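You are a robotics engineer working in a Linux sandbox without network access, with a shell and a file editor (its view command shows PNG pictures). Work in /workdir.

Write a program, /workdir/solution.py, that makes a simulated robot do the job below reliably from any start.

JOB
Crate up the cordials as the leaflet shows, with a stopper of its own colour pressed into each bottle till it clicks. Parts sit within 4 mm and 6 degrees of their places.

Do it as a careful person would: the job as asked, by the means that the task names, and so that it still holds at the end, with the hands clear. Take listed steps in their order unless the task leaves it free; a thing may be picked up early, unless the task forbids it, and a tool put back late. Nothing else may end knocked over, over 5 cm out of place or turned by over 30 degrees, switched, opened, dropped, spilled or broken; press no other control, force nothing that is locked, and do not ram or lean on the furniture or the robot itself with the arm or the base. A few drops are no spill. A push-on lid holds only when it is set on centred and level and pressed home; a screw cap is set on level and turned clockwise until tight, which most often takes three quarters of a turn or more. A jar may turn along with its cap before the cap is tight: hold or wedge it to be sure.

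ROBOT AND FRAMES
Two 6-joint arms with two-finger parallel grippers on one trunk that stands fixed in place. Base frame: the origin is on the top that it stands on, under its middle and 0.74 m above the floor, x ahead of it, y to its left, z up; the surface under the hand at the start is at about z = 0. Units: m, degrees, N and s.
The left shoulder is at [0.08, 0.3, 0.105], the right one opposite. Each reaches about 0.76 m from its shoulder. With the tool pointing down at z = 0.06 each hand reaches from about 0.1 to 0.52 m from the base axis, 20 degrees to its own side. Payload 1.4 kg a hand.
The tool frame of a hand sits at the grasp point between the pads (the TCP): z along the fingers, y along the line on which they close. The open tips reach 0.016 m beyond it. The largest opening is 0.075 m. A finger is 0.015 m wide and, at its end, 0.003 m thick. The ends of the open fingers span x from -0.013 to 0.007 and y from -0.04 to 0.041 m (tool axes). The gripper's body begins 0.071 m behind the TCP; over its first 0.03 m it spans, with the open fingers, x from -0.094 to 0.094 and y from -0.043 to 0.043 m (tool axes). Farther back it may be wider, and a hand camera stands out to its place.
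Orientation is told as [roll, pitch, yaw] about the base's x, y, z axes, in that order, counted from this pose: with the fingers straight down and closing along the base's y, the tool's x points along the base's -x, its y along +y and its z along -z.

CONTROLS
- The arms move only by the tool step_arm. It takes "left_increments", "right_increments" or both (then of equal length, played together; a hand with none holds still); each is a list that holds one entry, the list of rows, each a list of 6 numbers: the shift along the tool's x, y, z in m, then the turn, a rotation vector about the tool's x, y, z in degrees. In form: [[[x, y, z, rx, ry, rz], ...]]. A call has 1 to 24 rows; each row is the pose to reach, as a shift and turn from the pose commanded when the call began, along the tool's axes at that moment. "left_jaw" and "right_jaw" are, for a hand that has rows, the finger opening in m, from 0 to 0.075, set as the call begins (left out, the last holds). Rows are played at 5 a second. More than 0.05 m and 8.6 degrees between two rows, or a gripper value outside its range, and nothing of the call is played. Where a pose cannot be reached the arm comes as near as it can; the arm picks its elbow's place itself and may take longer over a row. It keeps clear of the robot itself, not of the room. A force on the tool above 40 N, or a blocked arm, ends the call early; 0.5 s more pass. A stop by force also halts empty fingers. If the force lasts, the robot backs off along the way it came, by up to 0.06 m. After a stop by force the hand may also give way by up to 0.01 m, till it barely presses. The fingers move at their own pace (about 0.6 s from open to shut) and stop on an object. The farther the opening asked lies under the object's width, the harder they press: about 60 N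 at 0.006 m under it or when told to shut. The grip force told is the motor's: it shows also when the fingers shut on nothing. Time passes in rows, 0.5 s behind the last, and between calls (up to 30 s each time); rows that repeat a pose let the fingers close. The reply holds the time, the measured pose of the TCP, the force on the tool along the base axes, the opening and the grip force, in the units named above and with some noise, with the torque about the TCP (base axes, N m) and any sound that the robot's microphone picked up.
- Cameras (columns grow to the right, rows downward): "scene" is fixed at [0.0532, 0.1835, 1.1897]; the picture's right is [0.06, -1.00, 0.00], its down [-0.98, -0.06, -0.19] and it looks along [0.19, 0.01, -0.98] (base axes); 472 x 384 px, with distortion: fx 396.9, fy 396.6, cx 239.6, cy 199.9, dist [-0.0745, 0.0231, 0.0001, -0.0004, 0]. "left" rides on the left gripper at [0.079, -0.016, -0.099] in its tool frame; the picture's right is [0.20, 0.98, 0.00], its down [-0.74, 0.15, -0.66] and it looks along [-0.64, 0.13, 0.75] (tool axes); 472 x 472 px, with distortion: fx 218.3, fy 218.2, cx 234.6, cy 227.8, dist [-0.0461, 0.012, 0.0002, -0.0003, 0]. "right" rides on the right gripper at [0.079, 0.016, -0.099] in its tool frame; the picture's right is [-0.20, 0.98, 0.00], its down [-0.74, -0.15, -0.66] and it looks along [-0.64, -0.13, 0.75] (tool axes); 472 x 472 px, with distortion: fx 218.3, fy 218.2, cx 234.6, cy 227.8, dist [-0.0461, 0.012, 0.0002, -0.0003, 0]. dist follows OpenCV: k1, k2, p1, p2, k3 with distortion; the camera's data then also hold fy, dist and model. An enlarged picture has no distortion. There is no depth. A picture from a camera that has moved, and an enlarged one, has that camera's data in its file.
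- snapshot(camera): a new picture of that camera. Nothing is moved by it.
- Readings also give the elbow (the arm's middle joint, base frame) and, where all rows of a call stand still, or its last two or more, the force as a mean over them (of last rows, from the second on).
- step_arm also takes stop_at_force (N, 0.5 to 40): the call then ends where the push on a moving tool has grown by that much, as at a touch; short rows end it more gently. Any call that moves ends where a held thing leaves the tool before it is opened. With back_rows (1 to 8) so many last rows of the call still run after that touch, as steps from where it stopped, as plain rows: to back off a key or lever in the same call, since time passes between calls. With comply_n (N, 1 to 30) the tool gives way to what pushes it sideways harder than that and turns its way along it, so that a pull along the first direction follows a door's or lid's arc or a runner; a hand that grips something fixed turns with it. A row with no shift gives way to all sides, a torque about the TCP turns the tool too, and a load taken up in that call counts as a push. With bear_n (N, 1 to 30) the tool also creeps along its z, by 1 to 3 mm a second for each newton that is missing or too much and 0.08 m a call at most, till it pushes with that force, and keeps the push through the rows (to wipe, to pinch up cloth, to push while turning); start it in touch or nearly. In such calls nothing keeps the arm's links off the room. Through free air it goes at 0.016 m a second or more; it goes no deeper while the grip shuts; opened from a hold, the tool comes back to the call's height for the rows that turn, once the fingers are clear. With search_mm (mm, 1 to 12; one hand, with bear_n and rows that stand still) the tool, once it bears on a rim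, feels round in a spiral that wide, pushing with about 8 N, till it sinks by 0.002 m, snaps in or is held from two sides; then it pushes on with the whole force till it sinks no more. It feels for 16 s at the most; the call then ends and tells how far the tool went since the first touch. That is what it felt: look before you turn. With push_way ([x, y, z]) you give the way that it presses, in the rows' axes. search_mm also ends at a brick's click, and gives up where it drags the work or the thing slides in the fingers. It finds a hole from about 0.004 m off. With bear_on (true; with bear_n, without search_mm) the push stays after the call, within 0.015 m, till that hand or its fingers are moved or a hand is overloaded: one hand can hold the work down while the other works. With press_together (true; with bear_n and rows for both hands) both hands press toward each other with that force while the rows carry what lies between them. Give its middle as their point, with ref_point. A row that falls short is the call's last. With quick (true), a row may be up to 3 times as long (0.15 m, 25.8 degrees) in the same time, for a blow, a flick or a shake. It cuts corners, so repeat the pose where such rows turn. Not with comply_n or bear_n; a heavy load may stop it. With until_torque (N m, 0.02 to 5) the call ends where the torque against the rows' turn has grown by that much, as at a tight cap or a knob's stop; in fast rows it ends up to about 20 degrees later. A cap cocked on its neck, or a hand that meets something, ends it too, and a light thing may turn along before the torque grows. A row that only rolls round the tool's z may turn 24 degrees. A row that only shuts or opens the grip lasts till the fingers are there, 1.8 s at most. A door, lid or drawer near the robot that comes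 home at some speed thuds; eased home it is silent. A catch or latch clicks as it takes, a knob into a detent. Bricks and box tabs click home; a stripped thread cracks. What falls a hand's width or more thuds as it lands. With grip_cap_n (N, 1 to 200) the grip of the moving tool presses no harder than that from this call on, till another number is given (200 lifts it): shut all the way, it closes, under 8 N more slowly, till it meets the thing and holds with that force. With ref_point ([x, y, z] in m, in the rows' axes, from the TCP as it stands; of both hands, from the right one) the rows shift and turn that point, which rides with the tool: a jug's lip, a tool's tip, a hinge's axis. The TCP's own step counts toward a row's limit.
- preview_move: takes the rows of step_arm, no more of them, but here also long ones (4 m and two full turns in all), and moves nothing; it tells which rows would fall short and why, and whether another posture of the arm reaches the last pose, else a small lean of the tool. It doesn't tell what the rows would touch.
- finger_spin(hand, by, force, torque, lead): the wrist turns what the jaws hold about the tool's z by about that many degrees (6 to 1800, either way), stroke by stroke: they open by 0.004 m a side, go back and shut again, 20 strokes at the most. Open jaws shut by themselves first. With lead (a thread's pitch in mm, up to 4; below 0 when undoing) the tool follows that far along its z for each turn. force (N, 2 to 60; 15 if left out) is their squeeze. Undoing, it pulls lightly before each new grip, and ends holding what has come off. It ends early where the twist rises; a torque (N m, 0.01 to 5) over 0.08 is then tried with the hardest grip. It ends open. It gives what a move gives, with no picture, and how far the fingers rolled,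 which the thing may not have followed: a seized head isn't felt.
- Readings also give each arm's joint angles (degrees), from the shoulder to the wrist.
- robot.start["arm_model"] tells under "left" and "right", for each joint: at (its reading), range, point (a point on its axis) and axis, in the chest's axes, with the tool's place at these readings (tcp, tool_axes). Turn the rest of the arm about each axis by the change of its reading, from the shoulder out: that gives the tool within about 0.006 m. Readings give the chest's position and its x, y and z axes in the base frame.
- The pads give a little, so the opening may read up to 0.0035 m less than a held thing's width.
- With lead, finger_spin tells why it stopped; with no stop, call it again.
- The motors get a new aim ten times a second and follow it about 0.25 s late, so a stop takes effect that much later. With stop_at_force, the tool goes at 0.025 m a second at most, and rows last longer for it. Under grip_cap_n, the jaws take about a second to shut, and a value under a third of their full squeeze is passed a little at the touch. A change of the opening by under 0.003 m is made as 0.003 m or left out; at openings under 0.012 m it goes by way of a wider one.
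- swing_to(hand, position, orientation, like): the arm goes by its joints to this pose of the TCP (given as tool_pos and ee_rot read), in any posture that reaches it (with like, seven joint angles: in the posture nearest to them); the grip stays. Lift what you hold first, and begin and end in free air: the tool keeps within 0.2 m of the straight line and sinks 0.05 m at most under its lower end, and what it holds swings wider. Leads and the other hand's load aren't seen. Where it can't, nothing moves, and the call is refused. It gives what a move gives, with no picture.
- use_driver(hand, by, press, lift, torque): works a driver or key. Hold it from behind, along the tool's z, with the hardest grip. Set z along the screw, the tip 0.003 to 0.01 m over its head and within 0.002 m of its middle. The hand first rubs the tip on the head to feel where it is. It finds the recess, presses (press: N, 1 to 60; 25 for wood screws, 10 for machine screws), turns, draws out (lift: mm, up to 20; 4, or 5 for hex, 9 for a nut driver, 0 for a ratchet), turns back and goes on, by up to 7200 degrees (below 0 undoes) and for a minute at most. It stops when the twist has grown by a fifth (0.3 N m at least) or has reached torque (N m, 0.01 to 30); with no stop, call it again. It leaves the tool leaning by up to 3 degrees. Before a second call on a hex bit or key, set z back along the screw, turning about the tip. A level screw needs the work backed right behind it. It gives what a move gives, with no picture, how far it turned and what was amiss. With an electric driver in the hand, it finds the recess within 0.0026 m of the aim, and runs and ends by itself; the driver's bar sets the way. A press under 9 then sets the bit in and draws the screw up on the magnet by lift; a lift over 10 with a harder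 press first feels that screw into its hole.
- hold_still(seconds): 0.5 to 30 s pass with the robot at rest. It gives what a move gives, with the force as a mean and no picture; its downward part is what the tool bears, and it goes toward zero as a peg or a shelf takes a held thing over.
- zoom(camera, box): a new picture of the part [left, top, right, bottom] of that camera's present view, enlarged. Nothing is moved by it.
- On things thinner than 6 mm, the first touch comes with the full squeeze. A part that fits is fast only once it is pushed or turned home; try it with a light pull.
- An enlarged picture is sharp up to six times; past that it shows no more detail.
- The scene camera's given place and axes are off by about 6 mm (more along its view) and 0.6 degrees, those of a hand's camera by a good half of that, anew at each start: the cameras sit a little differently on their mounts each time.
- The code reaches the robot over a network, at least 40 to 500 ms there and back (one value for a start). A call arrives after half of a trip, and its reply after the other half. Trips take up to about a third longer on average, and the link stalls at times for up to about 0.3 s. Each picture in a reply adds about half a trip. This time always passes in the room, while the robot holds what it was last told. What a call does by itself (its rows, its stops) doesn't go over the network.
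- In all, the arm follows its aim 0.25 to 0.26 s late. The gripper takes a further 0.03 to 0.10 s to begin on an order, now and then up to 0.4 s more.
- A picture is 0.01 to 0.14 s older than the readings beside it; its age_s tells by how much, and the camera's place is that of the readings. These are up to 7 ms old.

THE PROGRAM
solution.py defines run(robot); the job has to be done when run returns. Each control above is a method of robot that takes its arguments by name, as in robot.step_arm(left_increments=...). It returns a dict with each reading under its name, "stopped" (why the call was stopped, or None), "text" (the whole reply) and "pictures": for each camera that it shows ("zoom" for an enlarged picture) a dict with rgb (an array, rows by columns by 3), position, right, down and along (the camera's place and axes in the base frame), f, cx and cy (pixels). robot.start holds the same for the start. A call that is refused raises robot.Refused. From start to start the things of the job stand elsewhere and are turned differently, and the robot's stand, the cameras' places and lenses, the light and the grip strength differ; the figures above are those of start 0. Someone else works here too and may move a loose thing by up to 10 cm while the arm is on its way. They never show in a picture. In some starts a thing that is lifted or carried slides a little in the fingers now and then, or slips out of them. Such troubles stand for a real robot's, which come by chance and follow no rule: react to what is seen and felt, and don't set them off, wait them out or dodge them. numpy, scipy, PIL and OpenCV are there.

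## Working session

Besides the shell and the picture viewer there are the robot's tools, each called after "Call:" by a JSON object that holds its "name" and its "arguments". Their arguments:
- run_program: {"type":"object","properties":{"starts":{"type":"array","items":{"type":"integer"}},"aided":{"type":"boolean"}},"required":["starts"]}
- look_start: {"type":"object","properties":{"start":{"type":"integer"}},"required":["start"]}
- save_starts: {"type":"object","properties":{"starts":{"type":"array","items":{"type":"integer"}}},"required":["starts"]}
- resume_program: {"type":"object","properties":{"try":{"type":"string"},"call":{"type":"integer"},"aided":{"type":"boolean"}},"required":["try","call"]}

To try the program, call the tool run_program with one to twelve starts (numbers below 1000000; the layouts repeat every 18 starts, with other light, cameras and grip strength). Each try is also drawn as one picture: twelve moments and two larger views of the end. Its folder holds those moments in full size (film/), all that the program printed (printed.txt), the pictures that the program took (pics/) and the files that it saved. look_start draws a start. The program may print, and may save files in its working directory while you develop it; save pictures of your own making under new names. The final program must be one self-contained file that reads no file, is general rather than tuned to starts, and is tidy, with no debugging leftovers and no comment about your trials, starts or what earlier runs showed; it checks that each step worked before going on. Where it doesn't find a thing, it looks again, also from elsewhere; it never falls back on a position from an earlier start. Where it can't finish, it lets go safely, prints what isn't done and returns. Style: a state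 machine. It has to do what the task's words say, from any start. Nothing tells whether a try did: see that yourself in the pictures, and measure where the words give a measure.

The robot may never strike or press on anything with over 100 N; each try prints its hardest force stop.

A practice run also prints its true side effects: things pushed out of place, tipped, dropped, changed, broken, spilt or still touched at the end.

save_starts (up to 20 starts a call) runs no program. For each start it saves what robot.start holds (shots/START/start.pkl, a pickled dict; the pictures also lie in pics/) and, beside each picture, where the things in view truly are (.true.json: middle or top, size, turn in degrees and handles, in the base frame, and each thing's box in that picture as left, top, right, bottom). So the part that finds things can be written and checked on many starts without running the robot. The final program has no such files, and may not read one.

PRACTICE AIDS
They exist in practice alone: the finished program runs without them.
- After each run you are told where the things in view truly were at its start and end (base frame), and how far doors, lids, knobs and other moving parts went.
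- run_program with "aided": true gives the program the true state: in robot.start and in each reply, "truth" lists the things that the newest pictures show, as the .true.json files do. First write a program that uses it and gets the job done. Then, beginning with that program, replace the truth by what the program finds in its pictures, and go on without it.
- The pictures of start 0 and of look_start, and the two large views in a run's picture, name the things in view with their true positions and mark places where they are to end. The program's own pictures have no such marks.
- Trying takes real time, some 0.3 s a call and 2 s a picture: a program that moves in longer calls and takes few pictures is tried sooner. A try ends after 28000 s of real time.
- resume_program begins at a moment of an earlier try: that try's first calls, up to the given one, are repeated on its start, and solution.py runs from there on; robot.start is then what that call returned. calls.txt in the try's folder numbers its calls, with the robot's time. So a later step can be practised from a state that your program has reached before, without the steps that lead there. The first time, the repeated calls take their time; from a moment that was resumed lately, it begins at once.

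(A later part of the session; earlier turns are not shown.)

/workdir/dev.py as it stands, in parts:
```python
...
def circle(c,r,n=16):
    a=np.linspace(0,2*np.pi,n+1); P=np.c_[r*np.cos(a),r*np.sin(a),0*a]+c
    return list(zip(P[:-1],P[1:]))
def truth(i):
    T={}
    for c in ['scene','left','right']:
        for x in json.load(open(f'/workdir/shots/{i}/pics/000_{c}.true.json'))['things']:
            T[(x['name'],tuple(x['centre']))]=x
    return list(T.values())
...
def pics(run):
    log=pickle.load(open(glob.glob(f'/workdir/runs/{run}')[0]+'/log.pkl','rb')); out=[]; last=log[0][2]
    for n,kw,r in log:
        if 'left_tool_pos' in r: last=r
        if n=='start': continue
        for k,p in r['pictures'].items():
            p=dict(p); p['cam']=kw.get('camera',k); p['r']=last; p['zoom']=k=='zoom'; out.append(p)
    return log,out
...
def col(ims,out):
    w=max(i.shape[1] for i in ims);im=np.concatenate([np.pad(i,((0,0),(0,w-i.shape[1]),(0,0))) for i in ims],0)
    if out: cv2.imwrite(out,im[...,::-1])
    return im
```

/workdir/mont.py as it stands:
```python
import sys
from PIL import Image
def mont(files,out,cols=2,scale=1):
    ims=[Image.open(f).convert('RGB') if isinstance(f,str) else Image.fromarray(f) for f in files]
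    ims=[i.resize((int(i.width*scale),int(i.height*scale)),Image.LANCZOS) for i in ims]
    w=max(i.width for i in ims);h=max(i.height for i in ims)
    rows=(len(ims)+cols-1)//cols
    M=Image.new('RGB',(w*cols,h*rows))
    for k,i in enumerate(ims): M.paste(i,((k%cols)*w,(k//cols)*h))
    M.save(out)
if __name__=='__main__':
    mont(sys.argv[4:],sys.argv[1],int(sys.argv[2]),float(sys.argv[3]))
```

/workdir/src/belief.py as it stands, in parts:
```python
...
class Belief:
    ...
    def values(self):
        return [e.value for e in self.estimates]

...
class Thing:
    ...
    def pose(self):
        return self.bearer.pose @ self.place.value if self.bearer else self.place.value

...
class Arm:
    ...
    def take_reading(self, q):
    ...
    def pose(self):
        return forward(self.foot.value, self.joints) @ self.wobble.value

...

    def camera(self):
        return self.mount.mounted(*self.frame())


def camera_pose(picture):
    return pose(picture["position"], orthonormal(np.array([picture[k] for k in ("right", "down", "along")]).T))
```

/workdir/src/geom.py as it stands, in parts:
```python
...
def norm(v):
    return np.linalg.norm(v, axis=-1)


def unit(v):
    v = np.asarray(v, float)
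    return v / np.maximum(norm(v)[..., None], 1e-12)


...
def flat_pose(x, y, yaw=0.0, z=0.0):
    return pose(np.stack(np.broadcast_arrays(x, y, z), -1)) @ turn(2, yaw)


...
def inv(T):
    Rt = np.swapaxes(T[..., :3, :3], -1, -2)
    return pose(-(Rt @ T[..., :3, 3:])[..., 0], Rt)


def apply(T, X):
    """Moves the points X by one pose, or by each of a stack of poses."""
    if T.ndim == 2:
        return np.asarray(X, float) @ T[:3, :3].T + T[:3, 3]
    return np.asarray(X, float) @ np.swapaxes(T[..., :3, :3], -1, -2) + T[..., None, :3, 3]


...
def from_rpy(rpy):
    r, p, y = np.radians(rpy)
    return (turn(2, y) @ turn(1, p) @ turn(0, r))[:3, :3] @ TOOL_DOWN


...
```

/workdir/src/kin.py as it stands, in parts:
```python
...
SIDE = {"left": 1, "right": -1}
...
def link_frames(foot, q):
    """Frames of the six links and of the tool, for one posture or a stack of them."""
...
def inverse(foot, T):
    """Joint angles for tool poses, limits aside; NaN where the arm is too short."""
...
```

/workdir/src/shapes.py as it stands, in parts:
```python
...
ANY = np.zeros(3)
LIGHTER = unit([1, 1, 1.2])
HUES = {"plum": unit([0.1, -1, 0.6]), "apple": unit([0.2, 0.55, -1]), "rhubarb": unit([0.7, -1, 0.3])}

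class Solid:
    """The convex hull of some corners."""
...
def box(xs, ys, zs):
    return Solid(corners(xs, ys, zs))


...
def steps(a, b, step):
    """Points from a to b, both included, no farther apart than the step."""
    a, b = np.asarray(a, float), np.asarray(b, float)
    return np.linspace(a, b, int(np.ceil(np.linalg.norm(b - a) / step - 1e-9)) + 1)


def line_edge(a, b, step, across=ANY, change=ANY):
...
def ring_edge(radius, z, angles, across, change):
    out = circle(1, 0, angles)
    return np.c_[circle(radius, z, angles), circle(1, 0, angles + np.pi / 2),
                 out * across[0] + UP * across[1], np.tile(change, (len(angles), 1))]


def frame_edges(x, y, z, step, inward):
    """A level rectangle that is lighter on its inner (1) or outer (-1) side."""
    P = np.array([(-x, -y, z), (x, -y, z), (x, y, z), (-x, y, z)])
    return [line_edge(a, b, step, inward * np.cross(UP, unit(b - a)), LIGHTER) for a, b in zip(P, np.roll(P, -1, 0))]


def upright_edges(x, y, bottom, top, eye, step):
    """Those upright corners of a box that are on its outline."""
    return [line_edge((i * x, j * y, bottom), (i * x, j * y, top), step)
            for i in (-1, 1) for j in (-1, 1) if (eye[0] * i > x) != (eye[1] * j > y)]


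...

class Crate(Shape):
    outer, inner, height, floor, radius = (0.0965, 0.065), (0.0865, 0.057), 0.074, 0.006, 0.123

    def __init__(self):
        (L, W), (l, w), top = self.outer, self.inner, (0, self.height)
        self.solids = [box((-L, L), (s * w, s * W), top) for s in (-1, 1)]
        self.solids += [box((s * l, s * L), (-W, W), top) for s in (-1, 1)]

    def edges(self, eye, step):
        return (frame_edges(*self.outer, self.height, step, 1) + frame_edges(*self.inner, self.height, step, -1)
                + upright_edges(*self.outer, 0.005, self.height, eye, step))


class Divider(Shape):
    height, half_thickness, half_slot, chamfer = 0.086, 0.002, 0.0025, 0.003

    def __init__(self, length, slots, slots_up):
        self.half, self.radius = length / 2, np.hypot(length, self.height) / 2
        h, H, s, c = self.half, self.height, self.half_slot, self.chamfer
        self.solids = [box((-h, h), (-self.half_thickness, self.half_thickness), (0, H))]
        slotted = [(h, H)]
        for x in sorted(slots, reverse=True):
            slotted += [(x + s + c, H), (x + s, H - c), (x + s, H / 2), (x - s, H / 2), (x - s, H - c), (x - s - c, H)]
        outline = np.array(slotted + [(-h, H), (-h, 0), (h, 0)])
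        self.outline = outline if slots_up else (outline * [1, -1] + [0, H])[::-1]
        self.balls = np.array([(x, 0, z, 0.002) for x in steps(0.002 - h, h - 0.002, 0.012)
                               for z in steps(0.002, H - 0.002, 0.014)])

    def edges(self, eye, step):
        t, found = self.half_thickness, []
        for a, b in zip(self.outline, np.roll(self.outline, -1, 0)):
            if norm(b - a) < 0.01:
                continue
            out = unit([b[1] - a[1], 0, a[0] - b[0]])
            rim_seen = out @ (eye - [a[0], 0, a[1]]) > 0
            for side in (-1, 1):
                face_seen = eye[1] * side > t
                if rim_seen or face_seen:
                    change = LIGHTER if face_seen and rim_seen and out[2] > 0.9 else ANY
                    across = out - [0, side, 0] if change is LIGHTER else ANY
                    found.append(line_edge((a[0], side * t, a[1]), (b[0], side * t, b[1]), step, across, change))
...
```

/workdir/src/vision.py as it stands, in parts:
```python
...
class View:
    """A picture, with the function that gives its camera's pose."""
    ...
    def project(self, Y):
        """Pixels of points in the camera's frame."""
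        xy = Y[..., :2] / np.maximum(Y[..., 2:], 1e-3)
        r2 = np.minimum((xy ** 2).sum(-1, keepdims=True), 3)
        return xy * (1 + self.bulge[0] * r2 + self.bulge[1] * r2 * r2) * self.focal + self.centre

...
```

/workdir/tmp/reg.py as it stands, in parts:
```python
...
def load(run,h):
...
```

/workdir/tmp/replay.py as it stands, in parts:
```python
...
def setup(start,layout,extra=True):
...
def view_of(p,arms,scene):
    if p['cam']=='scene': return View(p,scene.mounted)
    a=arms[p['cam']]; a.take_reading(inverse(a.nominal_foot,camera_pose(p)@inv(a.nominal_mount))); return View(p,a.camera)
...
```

View /workdir/tmp/a.png

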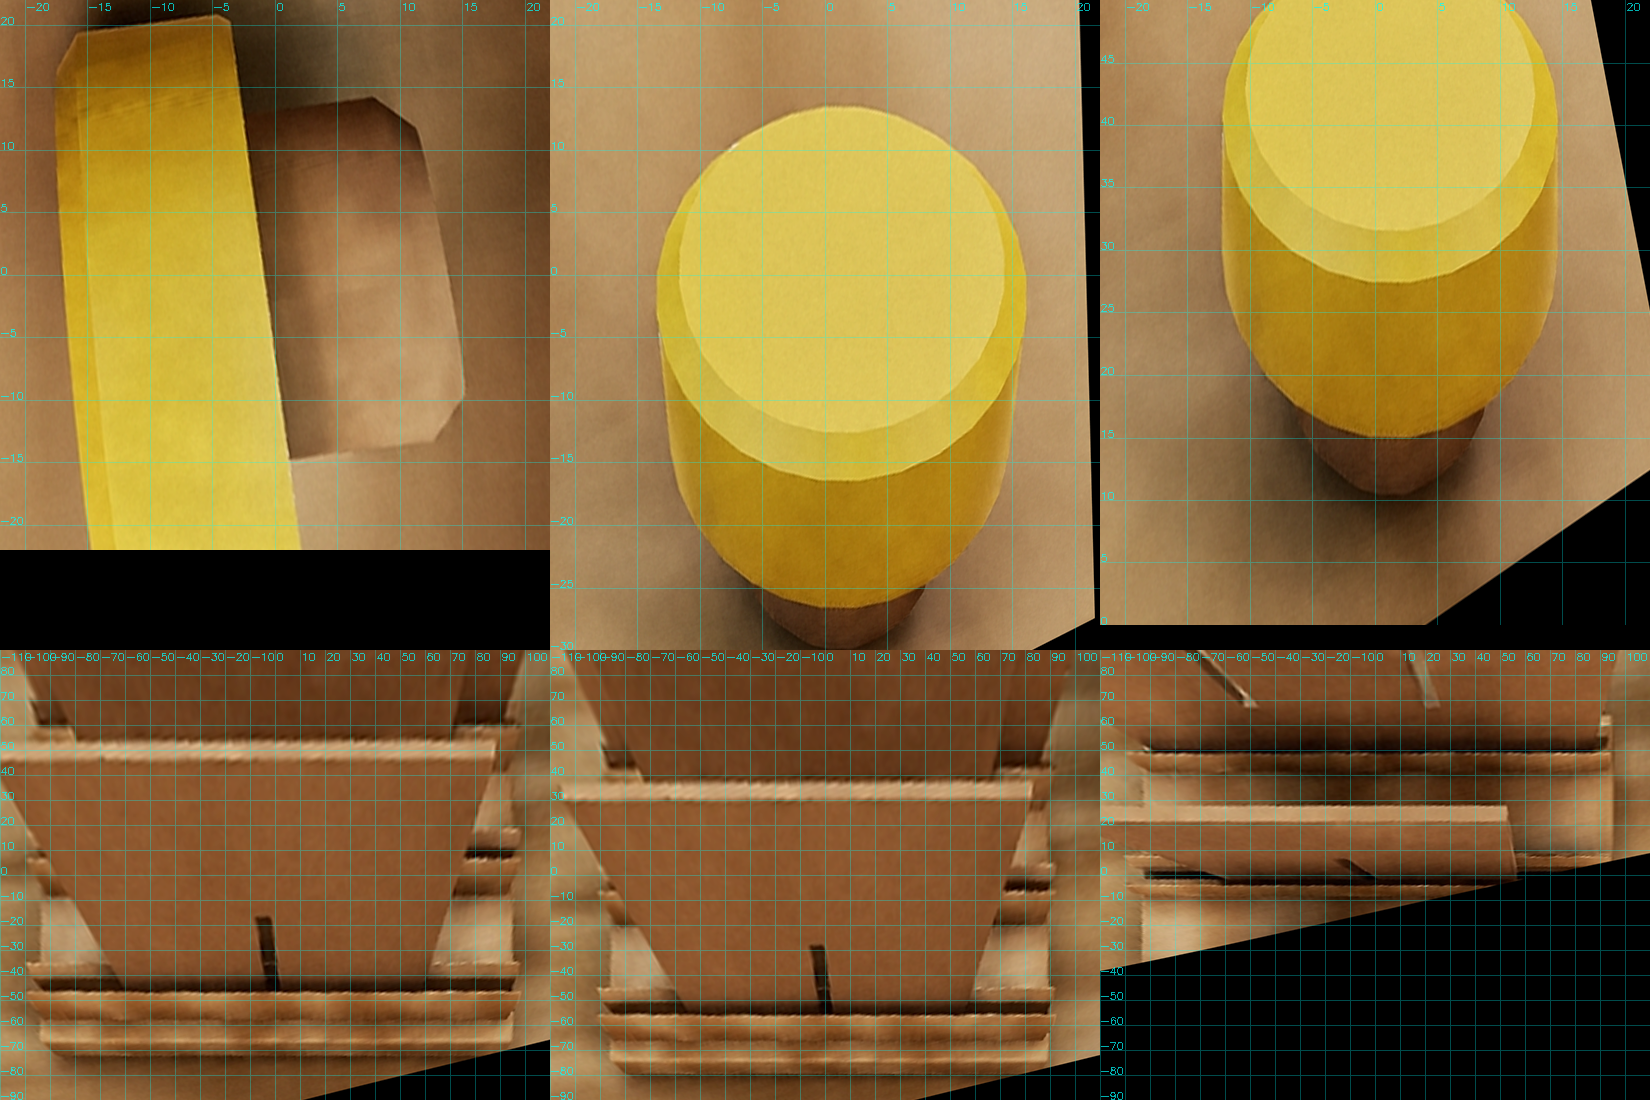

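View /workdir/tmp/b.png

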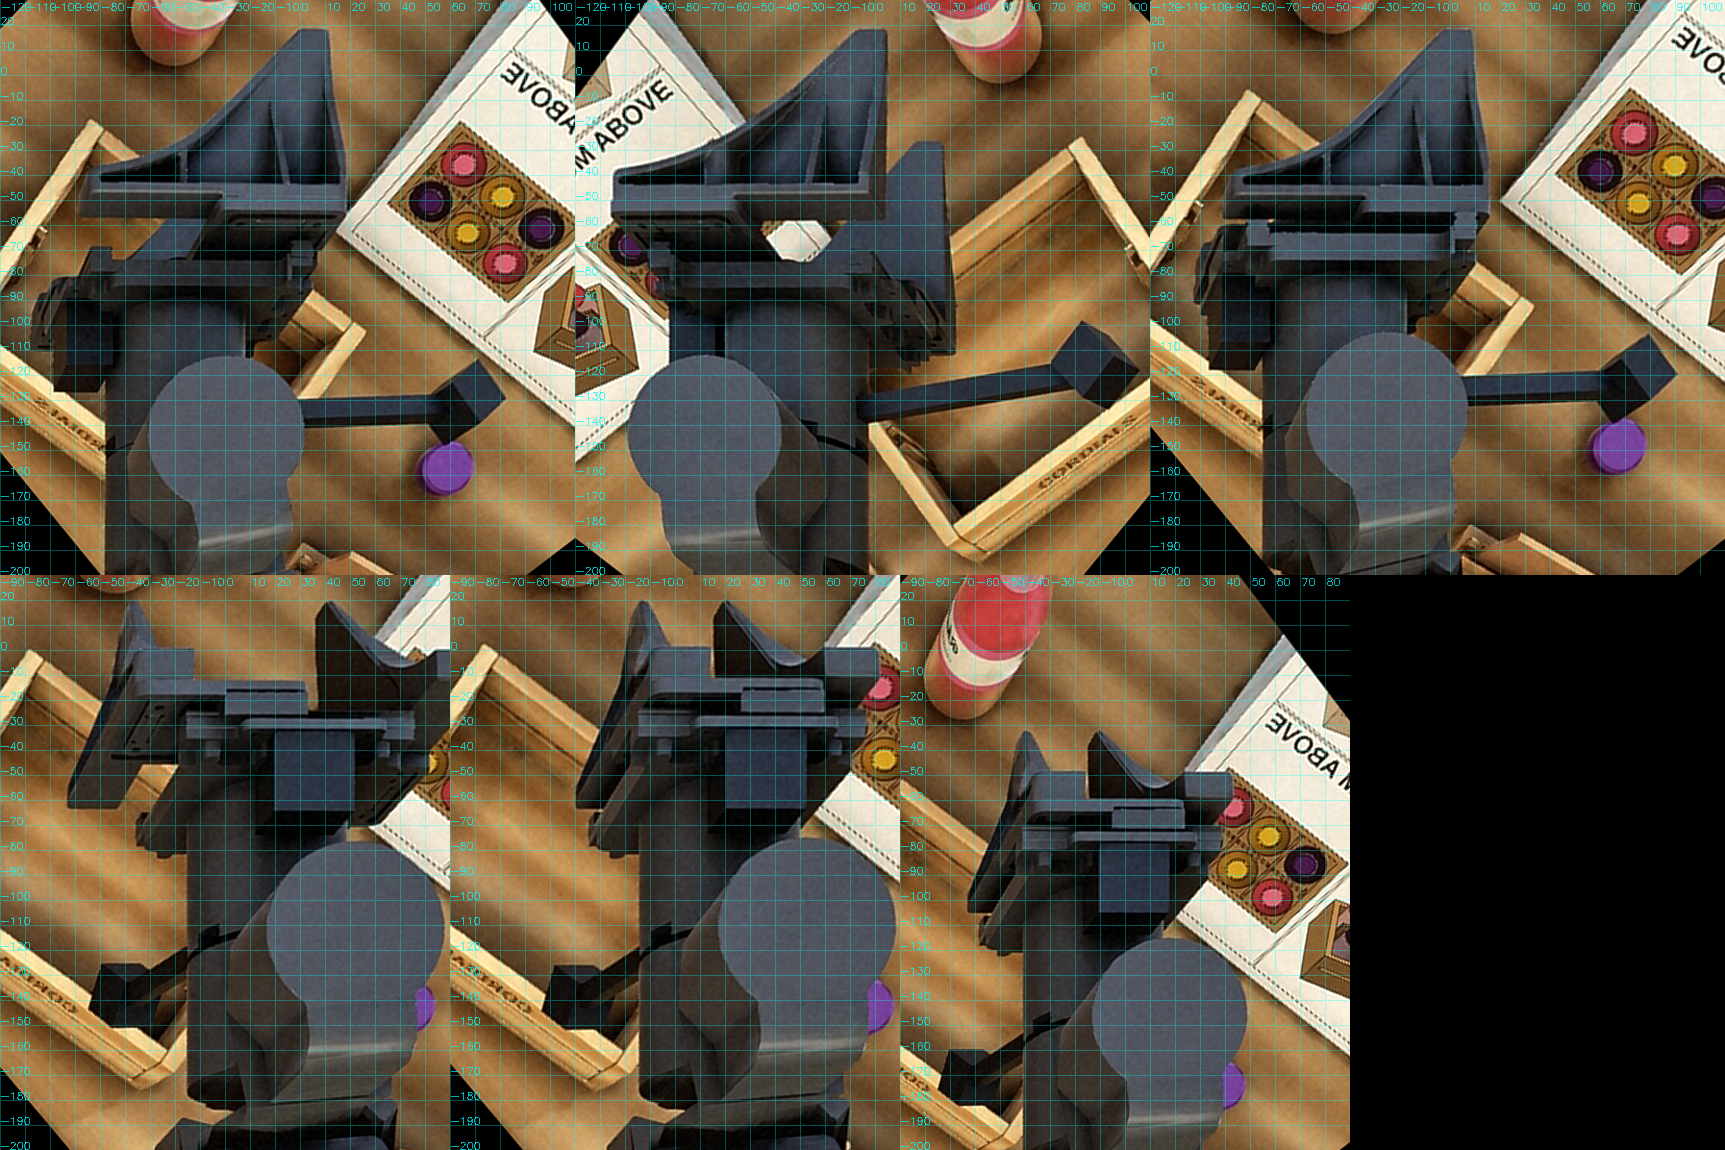

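```bash
cd /workdir && ./py - <<'EOF'
import re
s=open('src/shapes.py').read()
a=s.index('class Crate(Shape)')
s=s[:a]+'''class Crate(Shape):
    outer, inner, height, floor, radius = (0.0965, 0.065), (0.0865, 0.057), 0.074, 0.01, 0.123
    pitch, row = 0.059, 0.0295

    def __init__(self):
        (L, W), (l, w), top = self.outer, self.inner, (0, self.height)
        self.solids = [box((-L, L), (s * w, s * W), top) for s in (-1, 1)]
        self.solids += [box((s * l, s * L), (-W, W), top) for s in (-1, 1)]

    def edges(self, eye, step):
        return (frame_edges(*self.outer, self.height, step, 1) + frame_edges(*self.inner, self.height, step, -1)
                + upright_edges(*self.outer, 0.005, self.height, eye, step))


class Rack(Shape):
    half, floor, height, radius, pitch = (0.095, 0.066), 0.012, 0.026, 0.117, 0.05

    def __init__(self):
        L, W = self.half
        self.solids = [box((-L, L), (-W, W), (0, self.floor))]
        self.solids += [box((-L, L), k * self.pitch + s * np.array([0.0028, 0.0088]), (self.floor, self.height))
                        for k in (-1, 0, 1) for s in (-1, 1)]


class Divider(Shape):
    height, half_thickness, half_slot, slot_end, mass = 0.086, 0.002, 0.0026, 0.0415, 0.04

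    def __init__(self, length, slots, slots_up):
        self.half, self.radius = length / 2, np.hypot(length, self.height) / 2
        h, H, s, end = self.half, self.height, self.half_slot, self.slot_end
        self.solids = [box((-h, h), (-self.half_thickness, self.half_thickness), (0, H))]
        slotted = [(h, H)]
        for x in sorted(slots, reverse=True):
            slotted += [(x + s + 0.003, H), (x + s, H - 0.004), (x + s, end),
                        (x - s, end), (x - s, H - 0.004), (x - s - 0.003, H)]
        outline = np.array(slotted + [(-h, H), (-h, 0), (h, 0)])
        self.outline = outline if slots_up else (outline * [1, -1] + [0, H])[::-1]
        self.balls = np.array([(x, 0, z, 0.002) for x in steps(0.002 - h, h - 0.002, 0.014)
                               for z in steps(0.002, H - 0.002, 0.017)])

    def edges(self, eye, step):
        t, found = self.half_thickness, []
        for a, b in zip(self.outline, np.roll(self.outline, -1, 0)):
            if norm(b - a) < 0.01:
                continue
            out = unit([b[1] - a[1], 0, a[0] - b[0]])
            rim_seen = out @ (eye - [a[0], 0, a[1]]) > 0
            for side in (-1, 1):
                face_seen = eye[1] * side > t
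                if rim_seen or face_seen:
                    change = LIGHTER if face_seen and rim_seen and out[2] > 0.9 else ANY
                    across = out - [0, side, 0] if change is LIGHTER else ANY
                    found.append(line_edge((a[0], side * t, a[1]), (b[0], side * t, b[1]), step, across, change))
        return found


class Block(Shape):
    half, height, radius, pitch, hole = (0.15, 0.021), 0.014, 0.152, 0.05, 0.0102

    def __init__(self):
        L, W = self.half
        self.solids = [box((-L, L), (-W, W), (0, self.height))]

    def edges(self, eye, step):
        hole = ring_edge(self.hole, self.height, np.arange(8) * np.pi / 4, (1, 0), LIGHTER)
        holes = [hole + np.eye(12)[0] * self.pitch * k for k in np.arange(6) - 2.5]
        return frame_edges(*self.half, self.height, step, 1) + holes


class Leaflet(Shape):
    """A board that faces along -x and leans back on a prop."""
    half, height, radius, front, ridge, back = 0.21, 0.265, 0.27, -0.0965, 0.04, 0.0965

    def __init__(self):
        self.solids = [Solid([(x, y, z) for x, z in ((self.front, 0), (self.ridge, self.height), (self.back, 0))
                              for y in (-self.half, self.half)])]

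    def edges(self, eye, step):
        P = np.array([(self.front, -self.half, 0.002), (self.front, self.half, 0.002),
                      (self.ridge, self.half, self.height), (self.ridge, -self.half, self.height)])
        return [line_edge(a, b, step, P.mean(0) - (a + b) / 2, WHITER) for a, b in zip(P, np.roll(P, -1, 0))]


class Turned(Shape):
    """A body of revolution. The profile runs from the bottom up: radius, height, and the paint of the face above."""

    def __init__(self, profile, hulls, hue):
        self.profile, self.paints = np.array([p[:2] for p in profile]), [p[2] for p in profile]
        self.hue, self.height = hue, self.profile[-1, 1]
        self.radius = np.hypot(self.height / 2, self.profile[:, 0].max())
        around = np.arange(14) * np.pi / 7
        self.solids = [Solid(np.concatenate([circle(r, z, around) for r, z in hull])) for hull in hulls]
        rise = np.diff(self.profile, axis=0)
        self.normals = unit(np.c_[rise[:, 1], -rise[:, 0]])

    def contrast(self, paint, beside=None):
        """How the colour changes on to a paint from the one beside it, or from the background."""
        if paint == "white":
            return unit(0.5 * WHITER - self.hue) if beside == "colour" else WHITER
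        if paint == "colour":
            return -self.contrast(beside, paint) if beside == "white" else self.hue
        return None

    def edges(self, eye, step):
        bearing, away, found = np.arctan2(eye[1], eye[0]), max(np.hypot(eye[0], eye[1]), 1e-6), []
        for k, (nr, nz) in enumerate(self.normals):
            (r0, z0), (r1, z1) = self.profile[k:k + 2]
            change = self.contrast(self.paints[k])
            cosine = (nr * r0 - nz * (eye[2] - z0)) / (nr * away + 1e-12)
            if change is not None and abs(cosine) < 0.97 and z1 - z0 > 0.004:
                for a in bearing + np.arccos(cosine) * np.array([-1, 1]):
                    c, s = np.cos(a), np.sin(a)
                    found.append(line_edge((r0 * c, r0 * s, z0), (r1 * c, r1 * s, z1), step,
                                           (-nr * c, -nr * s, -nz), change))
            if k:
                found += self.ring_edges(k, bearing, away, eye[2], step)
        return found

    def ring_edges(self, k, bearing, away, level, step):
        r, z = self.profile[k]
        n = int(np.clip(2 * np.pi * r / step, 10, 48))
        angles = (np.arange(n) + 0.5) * 2 * np.pi / n
        facing = self.normals[k - 1:k + 1] @ np.array([away * np.cos(angles) - r, np.full(n, level - z)])
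        below, above = facing / np.hypot(away, level - z)
        lower, upper = self.paints[k - 1:k + 1]
        inward = -self.normals[k - 1:k + 1].sum(0)
        rise = np.array([inward[1], -inward[0]])
        both = (below > 0.25) & (above > 0.25) & (lower != upper)
        cases = [((below > 0) & (above < 0), inward, self.contrast(lower)),
                 ((above > 0) & (below < 0), inward, self.contrast(upper)),
                 (both, rise, self.contrast(upper, lower)) if upper else (both, -rise, self.contrast(lower))]
        return [ring_edge(r, z, bearing + angles[seen], across, change)
                for seen, across, change in cases if change is not None and seen.any()]


class Bottle(Turned):
    mass, body, neck, lip = 0.25, 0.026, 0.013, 0.0142

    def __init__(self, flavour):
        profile = [(0, 0, None), (0.026, 0, None), (0.026, 0.02, "colour"), (0.0262, 0.0465, "colour"),
                   (0.0262, 0.053, "white"), (0.0262, 0.086, "colour"), (0.0261, 0.097, "colour"),
                   (0.0235, 0.111, "colour"), (0.0158, 0.127, "colour"), (0.013, 0.136, None), (0.013, 0.165, None),
                   (0, 0.165, None)]
        hulls = [[(0.0262, 0), (0.0262, 0.097), (0.0235, 0.111), (0.012, 0.136)], [(0.014, 0.128), (0.014, 0.165)]]
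        super().__init__(profile, hulls, HUES[flavour])
        self.balls = np.r_[[(0, 0, z, 0.027) for z in (0.026, 0.045, 0.064, 0.083, 0.102)],
                           [(0, 0, 0.125, 0.018), (0, 0, 0.15, 0.015)],
                           np.c_[circle(0.02, 0.006, np.arange(10) * np.pi / 5), np.full(10, 0.006)]]


class Stopper(Turned):
    mass, plug, head = 0.008, 0.015, 0.015

    def __init__(self, flavour):
        profile = [(0, 0, None), (0.0092, 0, None), (0.0092, 0.015, None), (0.015, 0.015, "colour"),
                   (0.015, 0.027, "colour"), (0.013, 0.029, "colour"), (0, 0.029, None)]
        hulls = [[(0.007, 0), (0.0092, 0.0025), (0.0092, 0.015)], [(0.015, 0.015), (0.015, 0.027), (0.013, 0.029)]]
        super().__init__(profile, hulls, HUES[flavour])
        self.balls = np.r_[[(0, 0, 0.009, 0.009)], np.c_[circle(0.008, 0.022, np.arange(6) * np.pi / 3), np.full(6, 0.007)]]
'''
s=s.replace('LIGHTER = unit([1, 1, 1.2])\n','LIGHTER, WHITER = unit([1, 1, 1.2]), unit([0.3, 0.5, 1])\n')
open('src/shapes.py','w').write(s)
s=open('src/kin.py').read()
s+='''

def ball_chain(a, b, radius, gap=1.2):
    a, b = np.array(a, float), np.array(b, float)
    return [(*p, radius) for p in np.linspace(a, b, int(np.ceil(norm(b - a) / radius / gap)) + 1)]


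# The robot's body as balls (x, y, z, radius): for each link, for the hand in the tool's frame, for one shut finger.
LINK_BALLS = [np.array(balls) for balls in (
    ball_chain((0, 0, 0.04), (0.015, 0, 0.1), 0.052),
    ball_chain((0, 0, 0.04), (0, 0, 0.21), 0.042) + [(0, 0, 0.264, 0.056)],
    [(0.045, 0, 0.045, 0.05)] + ball_chain((0.09, 0, 0.06), (0.21, 0, 0.06), 0.036),
    [(0, 0, 0, 0.045), (0.05, 0, -0.025, 0.038), (0.062, 0, -0.074, 0.042)])]
PALM_BALLS = np.array(
    ball_chain((-0.044, 0, -0.1), (-0.044, 0, -0.175), 0.035) + [(-0.088, 0, -0.093, 0.022)]
    + [ball for y in (-0.031, -0.01, 0.01, 0.031) for ball in ball_chain((-0.08, y, -0.07), (-0.007, y, -0.07), 0.015)])
CAMERA_BALLS = np.array(ball_chain((-0.005, 0, -0.124), (0.065, -0.014, -0.114), 0.009, 1.6) + [(0.087, -0.018, -0.108, 0.02)])
FINGER_BALLS = np.array([ball for z, r, x0, x1 in (
    (0.013, 0.003, -0.012, 0.006), (0.007, 0.0035, -0.016, 0.006), (0, 0.0045, -0.022, 0.007),
    (-0.008, 0.0055, -0.029, 0.008), (-0.018, 0.007, -0.039, 0.009), (-0.03, 0.0095, -0.058, 0.011),
    (-0.047, 0.014, -0.096, 0.013)) for ball in ball_chain((x0 + r, r, z), (x1 - r, r, z), r, 1.4)])
POLE_BALLS = np.array([(0, 0, 0.02, 0.06)] + ball_chain((0, 0, 0.07), (0, 0, 0.9), 0.04))


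def finger_balls(jaw):
    finger = FINGER_BALLS + [0, jaw / 2, 0, 0]
    return np.r_[finger, finger * [1, -1, 1, 1]]


def hand_balls(hand, jaw):
    return np.r_[PALM_BALLS, CAMERA_BALLS * [1, SIDE[hand], 1, 1], finger_balls(jaw)]


def moved_balls(T, balls):
    centres = apply(T, balls[:, :3])
    return np.concatenate([centres, np.broadcast_to(balls[:, 3:], centres.shape[:-1] + (1,))], -1)


def arm_balls(frames, on_tool):
    """Balls of the links and of what rides on the tool, for the frames of one posture or of a stack."""
    parts = [moved_balls(frames[..., k, :, :], balls) for k, balls in enumerate(LINK_BALLS)]
    return np.concatenate(parts + [moved_balls(frames[..., 6, :, :], on_tool)], -2)
'''
open('src/kin.py','w').write(s)
s=open('src/belief.py').read()
s=s.replace('''    def camera(self):
''','''    def balls(self):
        frames = link_frames(self.foot.value, self.joints)
        frames[6] = frames[6] @ self.wobble.value
        return arm_balls(frames, hand_balls(self.hand, self.jaw))

    def camera(self):
''')
open('src/belief.py','w').write(s)
EOF
cat >> dev.py <<'EOF'
def draw_balls(view,balls,sc=1,im=None):
    from geom import inv,apply
    im=cv2.resize(view.rgb,None,fx=sc,fy=sc,interpolation=cv2.INTER_CUBIC) if im is None else im
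    Y=apply(inv(view.camera()[0]),balls[:,:3]);uv=(view.project(Y)+.5)*sc-.5
    for u,y,r in zip(uv,Y,balls[:,3]):
        if y[2]>.03 and abs(u).max()<3000: cv2.circle(im,tuple(np.round(u*16).astype(int)),int(16*sc*view.focal[0]*r/y[2]),(0,255,0),1,cv2.LINE_AA,4)
    return im
EOF
cat > tmp/m4.py <<'EOF'
sys=__import__('sys');sys.path.insert(0,'tmp')
from replay import *
B,arms,scene,things=pickle.load(open('tmp/cal21.pkl','rb'));rng=np.random.default_rng(0)
def rd(r):
    for h,a in arms.items(): a.take_reading(inverse(a.nominal_foot,pose(r[h+'_tool_pos'],from_rpy(r[h+'_ee_rot']))));a.jaw=r[h+'_grip_width']
allb=lambda:np.concatenate([a.balls() for a in arms.values()]+[POLE_BALLS])
log,P=pics('006_start21');ims=[]
for k in (0,2,7):
    rd(P[k]['r']);ims.append(draw_balls(view_of(P[k],arms,scene),allb(),1.3))
rd(log[0][2]);r1=row(ims,None);ims=[]
ims.append(draw_balls(View(log[0][2]['pictures']['scene'],scene.mounted),allb(),2))
ims.append(draw_balls(View(log[0][2]['pictures']['left'],arms['left'].camera),allb(),1.6))
col([r1,row(ims,None)],'tmp/a.png')
ims=[]
for i in (1,4,9,15):
    st=pickle.load(open(f'shots/{i}/start.pkl','rb'));B,arms,scene,things=setup(st,i)
    ims.append(draw_balls(View(st['pictures']['scene'],scene.mounted),allb(),1.7))
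mont(ims,'tmp/b.png',2)
import re
for f in sorted(glob.glob('shots/*/pics/*.true.json')):
    for x in json.load(open(f))['things']:
        if x['name'] in('leaflet','stopper block','divider rack'): print(f,x)
EOF
./py tmp/m4.py | head -12
```

```text
shots/1/pics/000_left.true.json {'name': 'divider rack', 'centre': [0.361, 0.399, 0.013], 'size': [0.19, 0.132, 0.026], 'yaw': -65.0, 'tilt': 0, 'foot_top_z': [0.0, 0.026], 'box': [233, 4, 482, 210]}
shots/1/pics/000_left.true.json {'name': 'leaflet', 'centre': [0.621, 0.455, 0.133], 'size': [0.42, 0.193, 0.265], 'yaw': -82.0, 'tilt': 0, 'foot_top_z': [0.0, 0.265], 'box': [160, 250, 484, 477]}
shots/1/pics/000_right.true.json {'name': 'divider rack', 'centre': [0.361, 0.399, 0.013], 'size': [0.19, 0.132, 0.026], 'yaw': -65.0, 'tilt': 0, 'foot_top_z': [0.0, 0.026]}
shots/1/pics/000_right.true.json {'name': 'leaflet', 'centre': [0.621, 0.455, 0.133], 'size': [0.42, 0.193, 0.265], 'yaw': -82.0, 'tilt': 0, 'foot_top_z': [0.0, 0.265]}
shots/1/pics/000_scene.true.json {'name': 'divider rack', 'centre': [0.361, 0.399, 0.013], 'size': [0.19, 0.132, 0.026], 'yaw': -65.0, 'tilt': 0, 'foot_top_z': [0.0, 0.026], 'box': [172, 134, 238, 177]}
shots/1/pics/000_scene.true.json {'name': 'leaflet', 'centre': [0.621, 0.455, 0.133], 'size': [0.42, 0.193, 0.265], 'yaw': -82.0, 'tilt': 0, 'foot_top_z': [0.0, 0.265], 'box': [204, 24, 322, 160]}
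shots/10/pics/000_left.true.json {'name': 'divider rack', 'centre': [0.423, 0.274, 0.013], 'size': [0.19, 0.132, 0.026], 'yaw': -70.0, 'tilt': 0, 'foot_top_z': [0.0, 0.026], 'box': [96, 85, 309, 220]}
shots/10/pics/000_right.true.json {'name': 'divider rack', 'centre': [0.423, 0.274, 0.013], 'size': [0.19, 0.132, 0.026], 'yaw': -70.0, 'tilt': 0, 'foot_top_z': [0.0, 0.026]}
shots/10/pics/000_scene.true.json {'name': 'divider rack', 'centre': [0.423, 0.274, 0.013], 'size': [0.19, 0.132, 0.026], 'yaw': -70.0, 'tilt': 0, 'foot_top_z': [0.0, 0.026], 'box': [120, 220, 184, 284]}
```

View /workdir/tmp/a.png

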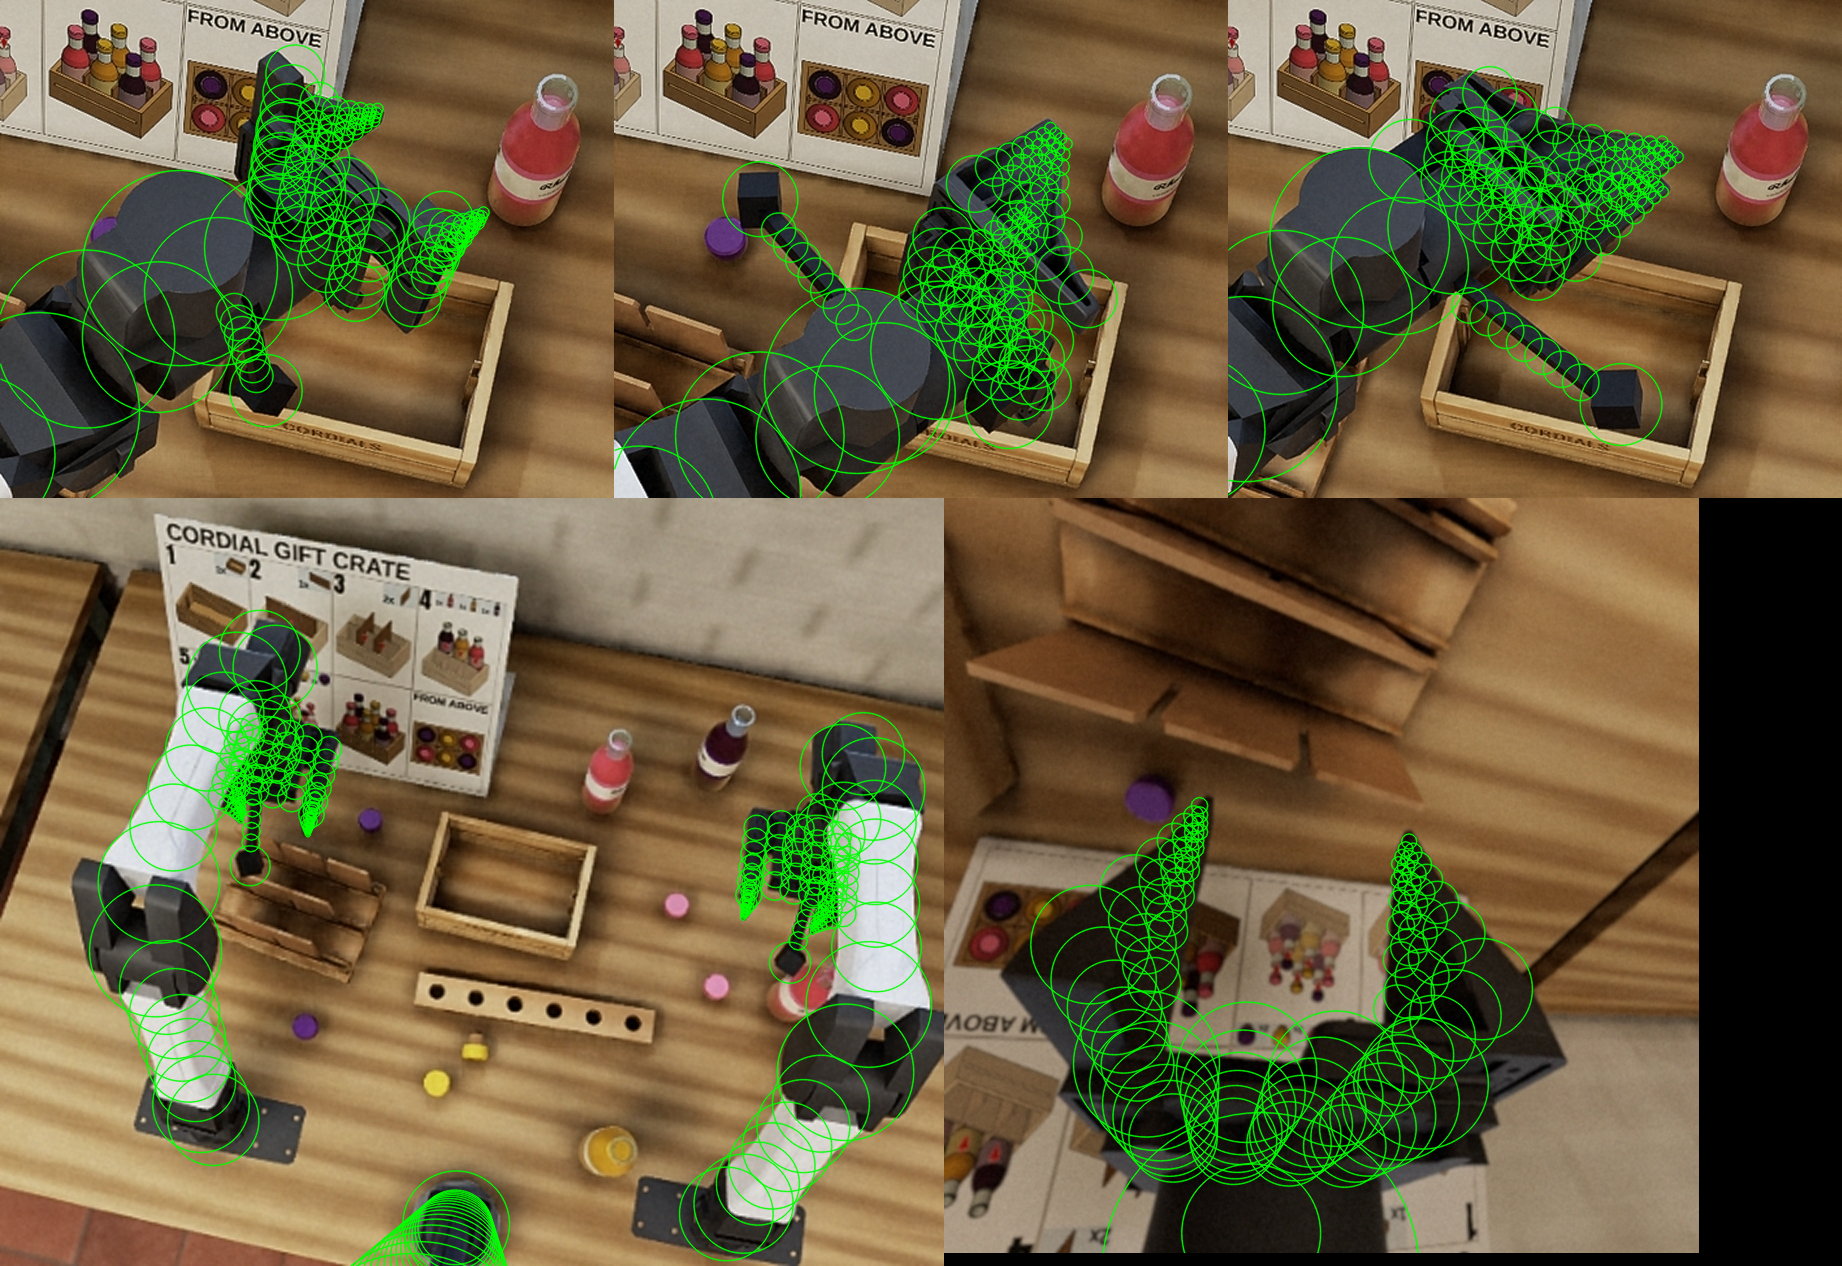

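View /workdir/tmp/b.png

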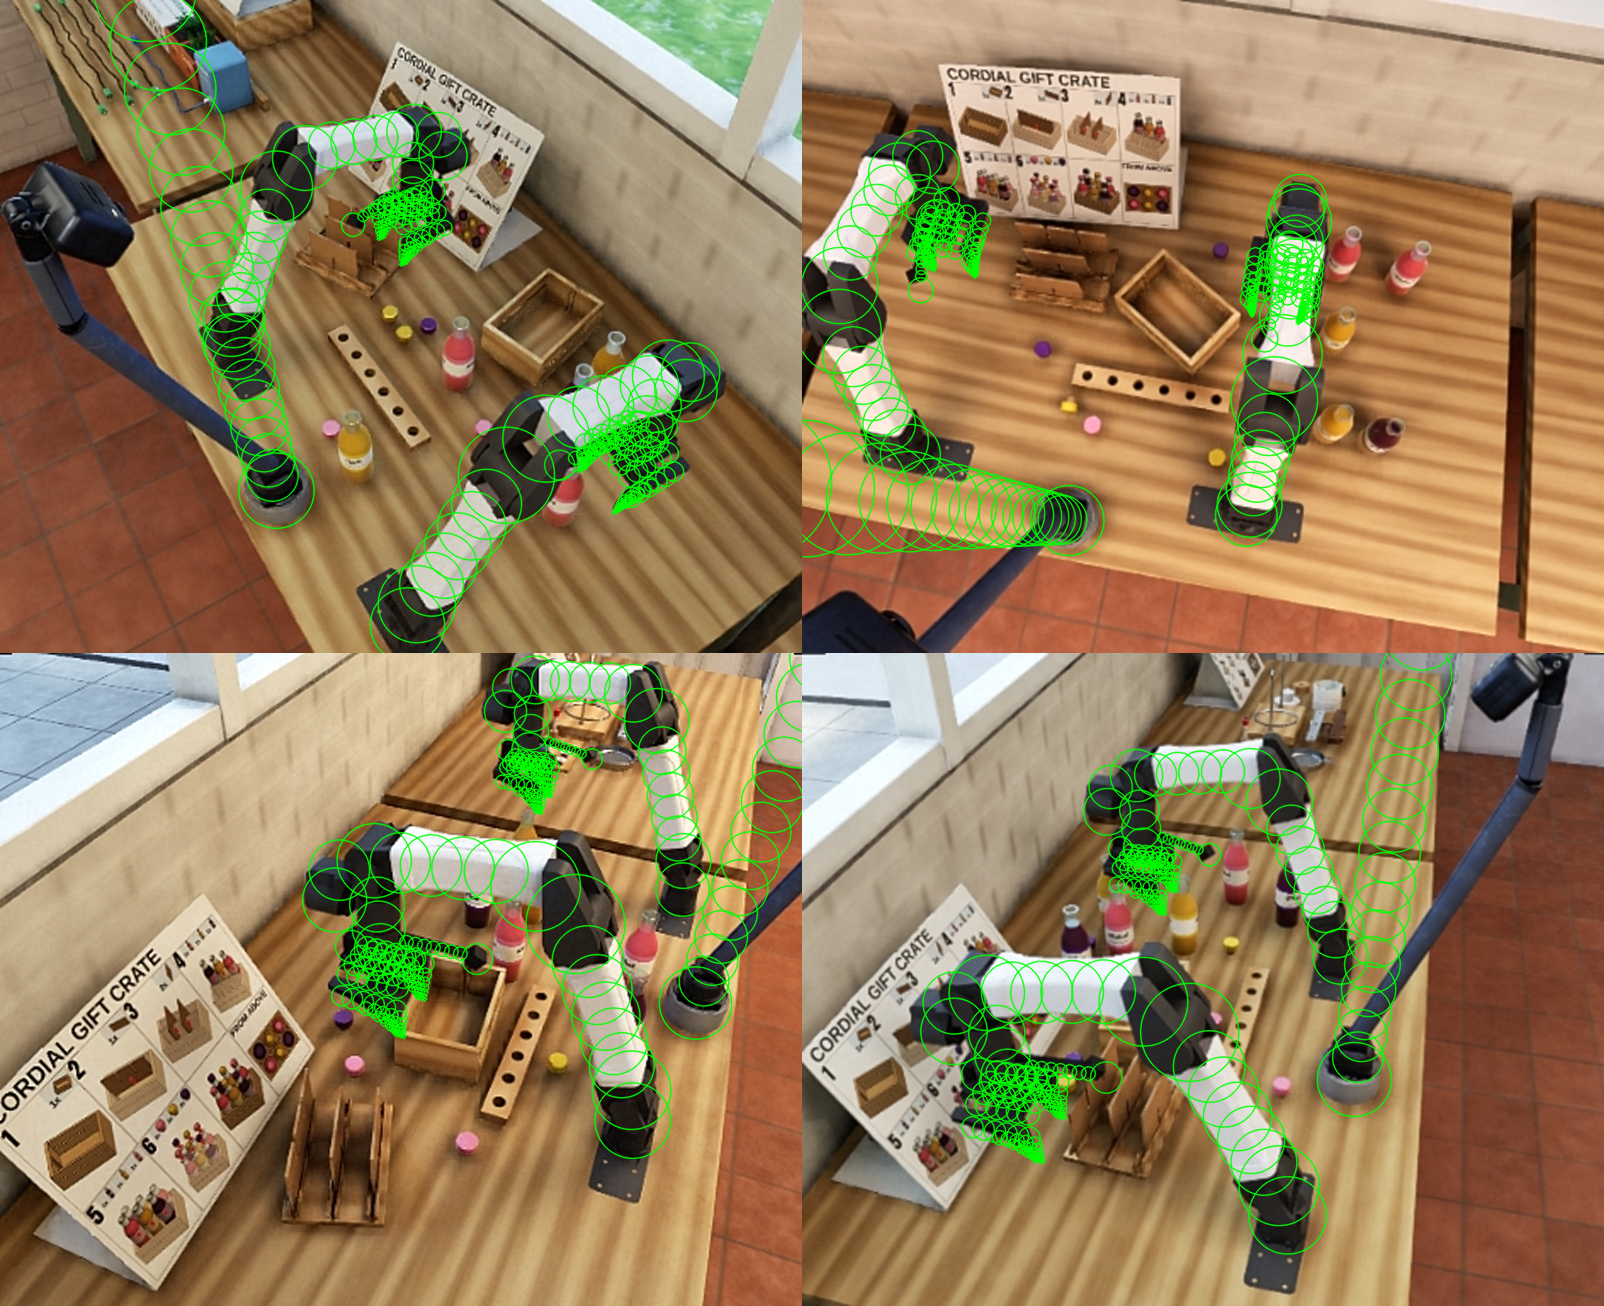

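```bash
cd /workdir && cat > tmp/t.py <<'EOF'
from dev import *
from vision import *
def ray(i,u,v):
    p=pickle.load(open(f'shots/{i}/start.pkl','rb'))['pictures']['scene'];C=camera_pose(p)
    K=np.array([[p['f'],0,p['cx']],[0,p['fy'],p['cy']],[0,0,1]]);xy=cv2.undistortPoints(np.array([[[(u+.5)/1.7-.5,(v+.5)/1.7-.5]]]),K,np.array(p['dist'])).ravel()
    return C[:3,3],C[:3,:3]@np.r_[xy,1]
def on(r,ax,val): return r[0]+r[1]*(val-r[0][ax])/r[1][ax]
print('bend',on(ray(1,72,328),1,0),on(ray(15,728,132),1,0),'head',on(ray(1,85,215),1,0),on(ray(15,708,37),1,0),'foot',on(ray(1,275,475),1,0),on(ray(15,550,412),1,0))
T=inv(flat_pose(.621,.455,8*DEG))
for u,v,z in((397,42,.265),(545,128,.265),(481,270,0),(541,222,0)): print(apply(T,on(ray(1,u,v),2,z)))
L=[x for x in truth(9) if x['name']=='leaflet'];print(L)
for u,v,z in((204,242,.265),(314,396,0),(155,635,0),(36,581,0)): print(on(ray(9,u,v),2,z))
print('wall',on(ray(4,1512-802,190),2,0),on(ray(4,1200-802,148),2,0),on(ray(9,388,800-653),2,0),on(ray(1,690,330),2,0))
print('front',on(ray(4,1495-802,635),2,0),on(ray(4,1512-802,190),2,0),on(ray(4,900-802,130),2,0))
for i in range(18): print(i,[(x['centre'][:2],x['yaw']) for x in truth(i) if x['name'] in('leaflet','stopper block')])
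EOF
./py tmp/t.py
```

```text
bend [-0.1632  0.      0.533 ] [-0.153  0.     0.552] head [-0.1076 -0.      0.6637] [-0.1064  0.      0.6619] foot [0.0049 0.     0.065 ] [0.0064 0.     0.0502]
[0.046  0.2084 0.265 ]
[ 0.0697 -0.1919  0.265 ]
[-0.0814 -0.2073  0.    ]
[ 0.1125 -0.1864  0.    ]
[]
[0.6931 0.3261 0.265 ]
[0.5508 0.3198 0.    ]
[0.5469 0.7404 0.    ]
[0.7331 0.7442 0.    ]
wall [ 0.8026 -0.7575  0.    ] [ 0.7874 -0.0935  0.    ] [ 0.7685 -0.4715  0.    ] [ 0.8173 -0.0989  0.    ]
front [-0.0687 -0.7524  0.    ] [ 0.8026 -0.7575  0.    ] [0.7311 0.5627 0.    ]
0 []
1 [([0.621, 0.455], -82.0)]
2 []
3 []
4 []
5 []
6 []
7 []
8 []
9 []
10 []
11 []
12 []
13 []
14 []
15 []
16 []
17 []
```

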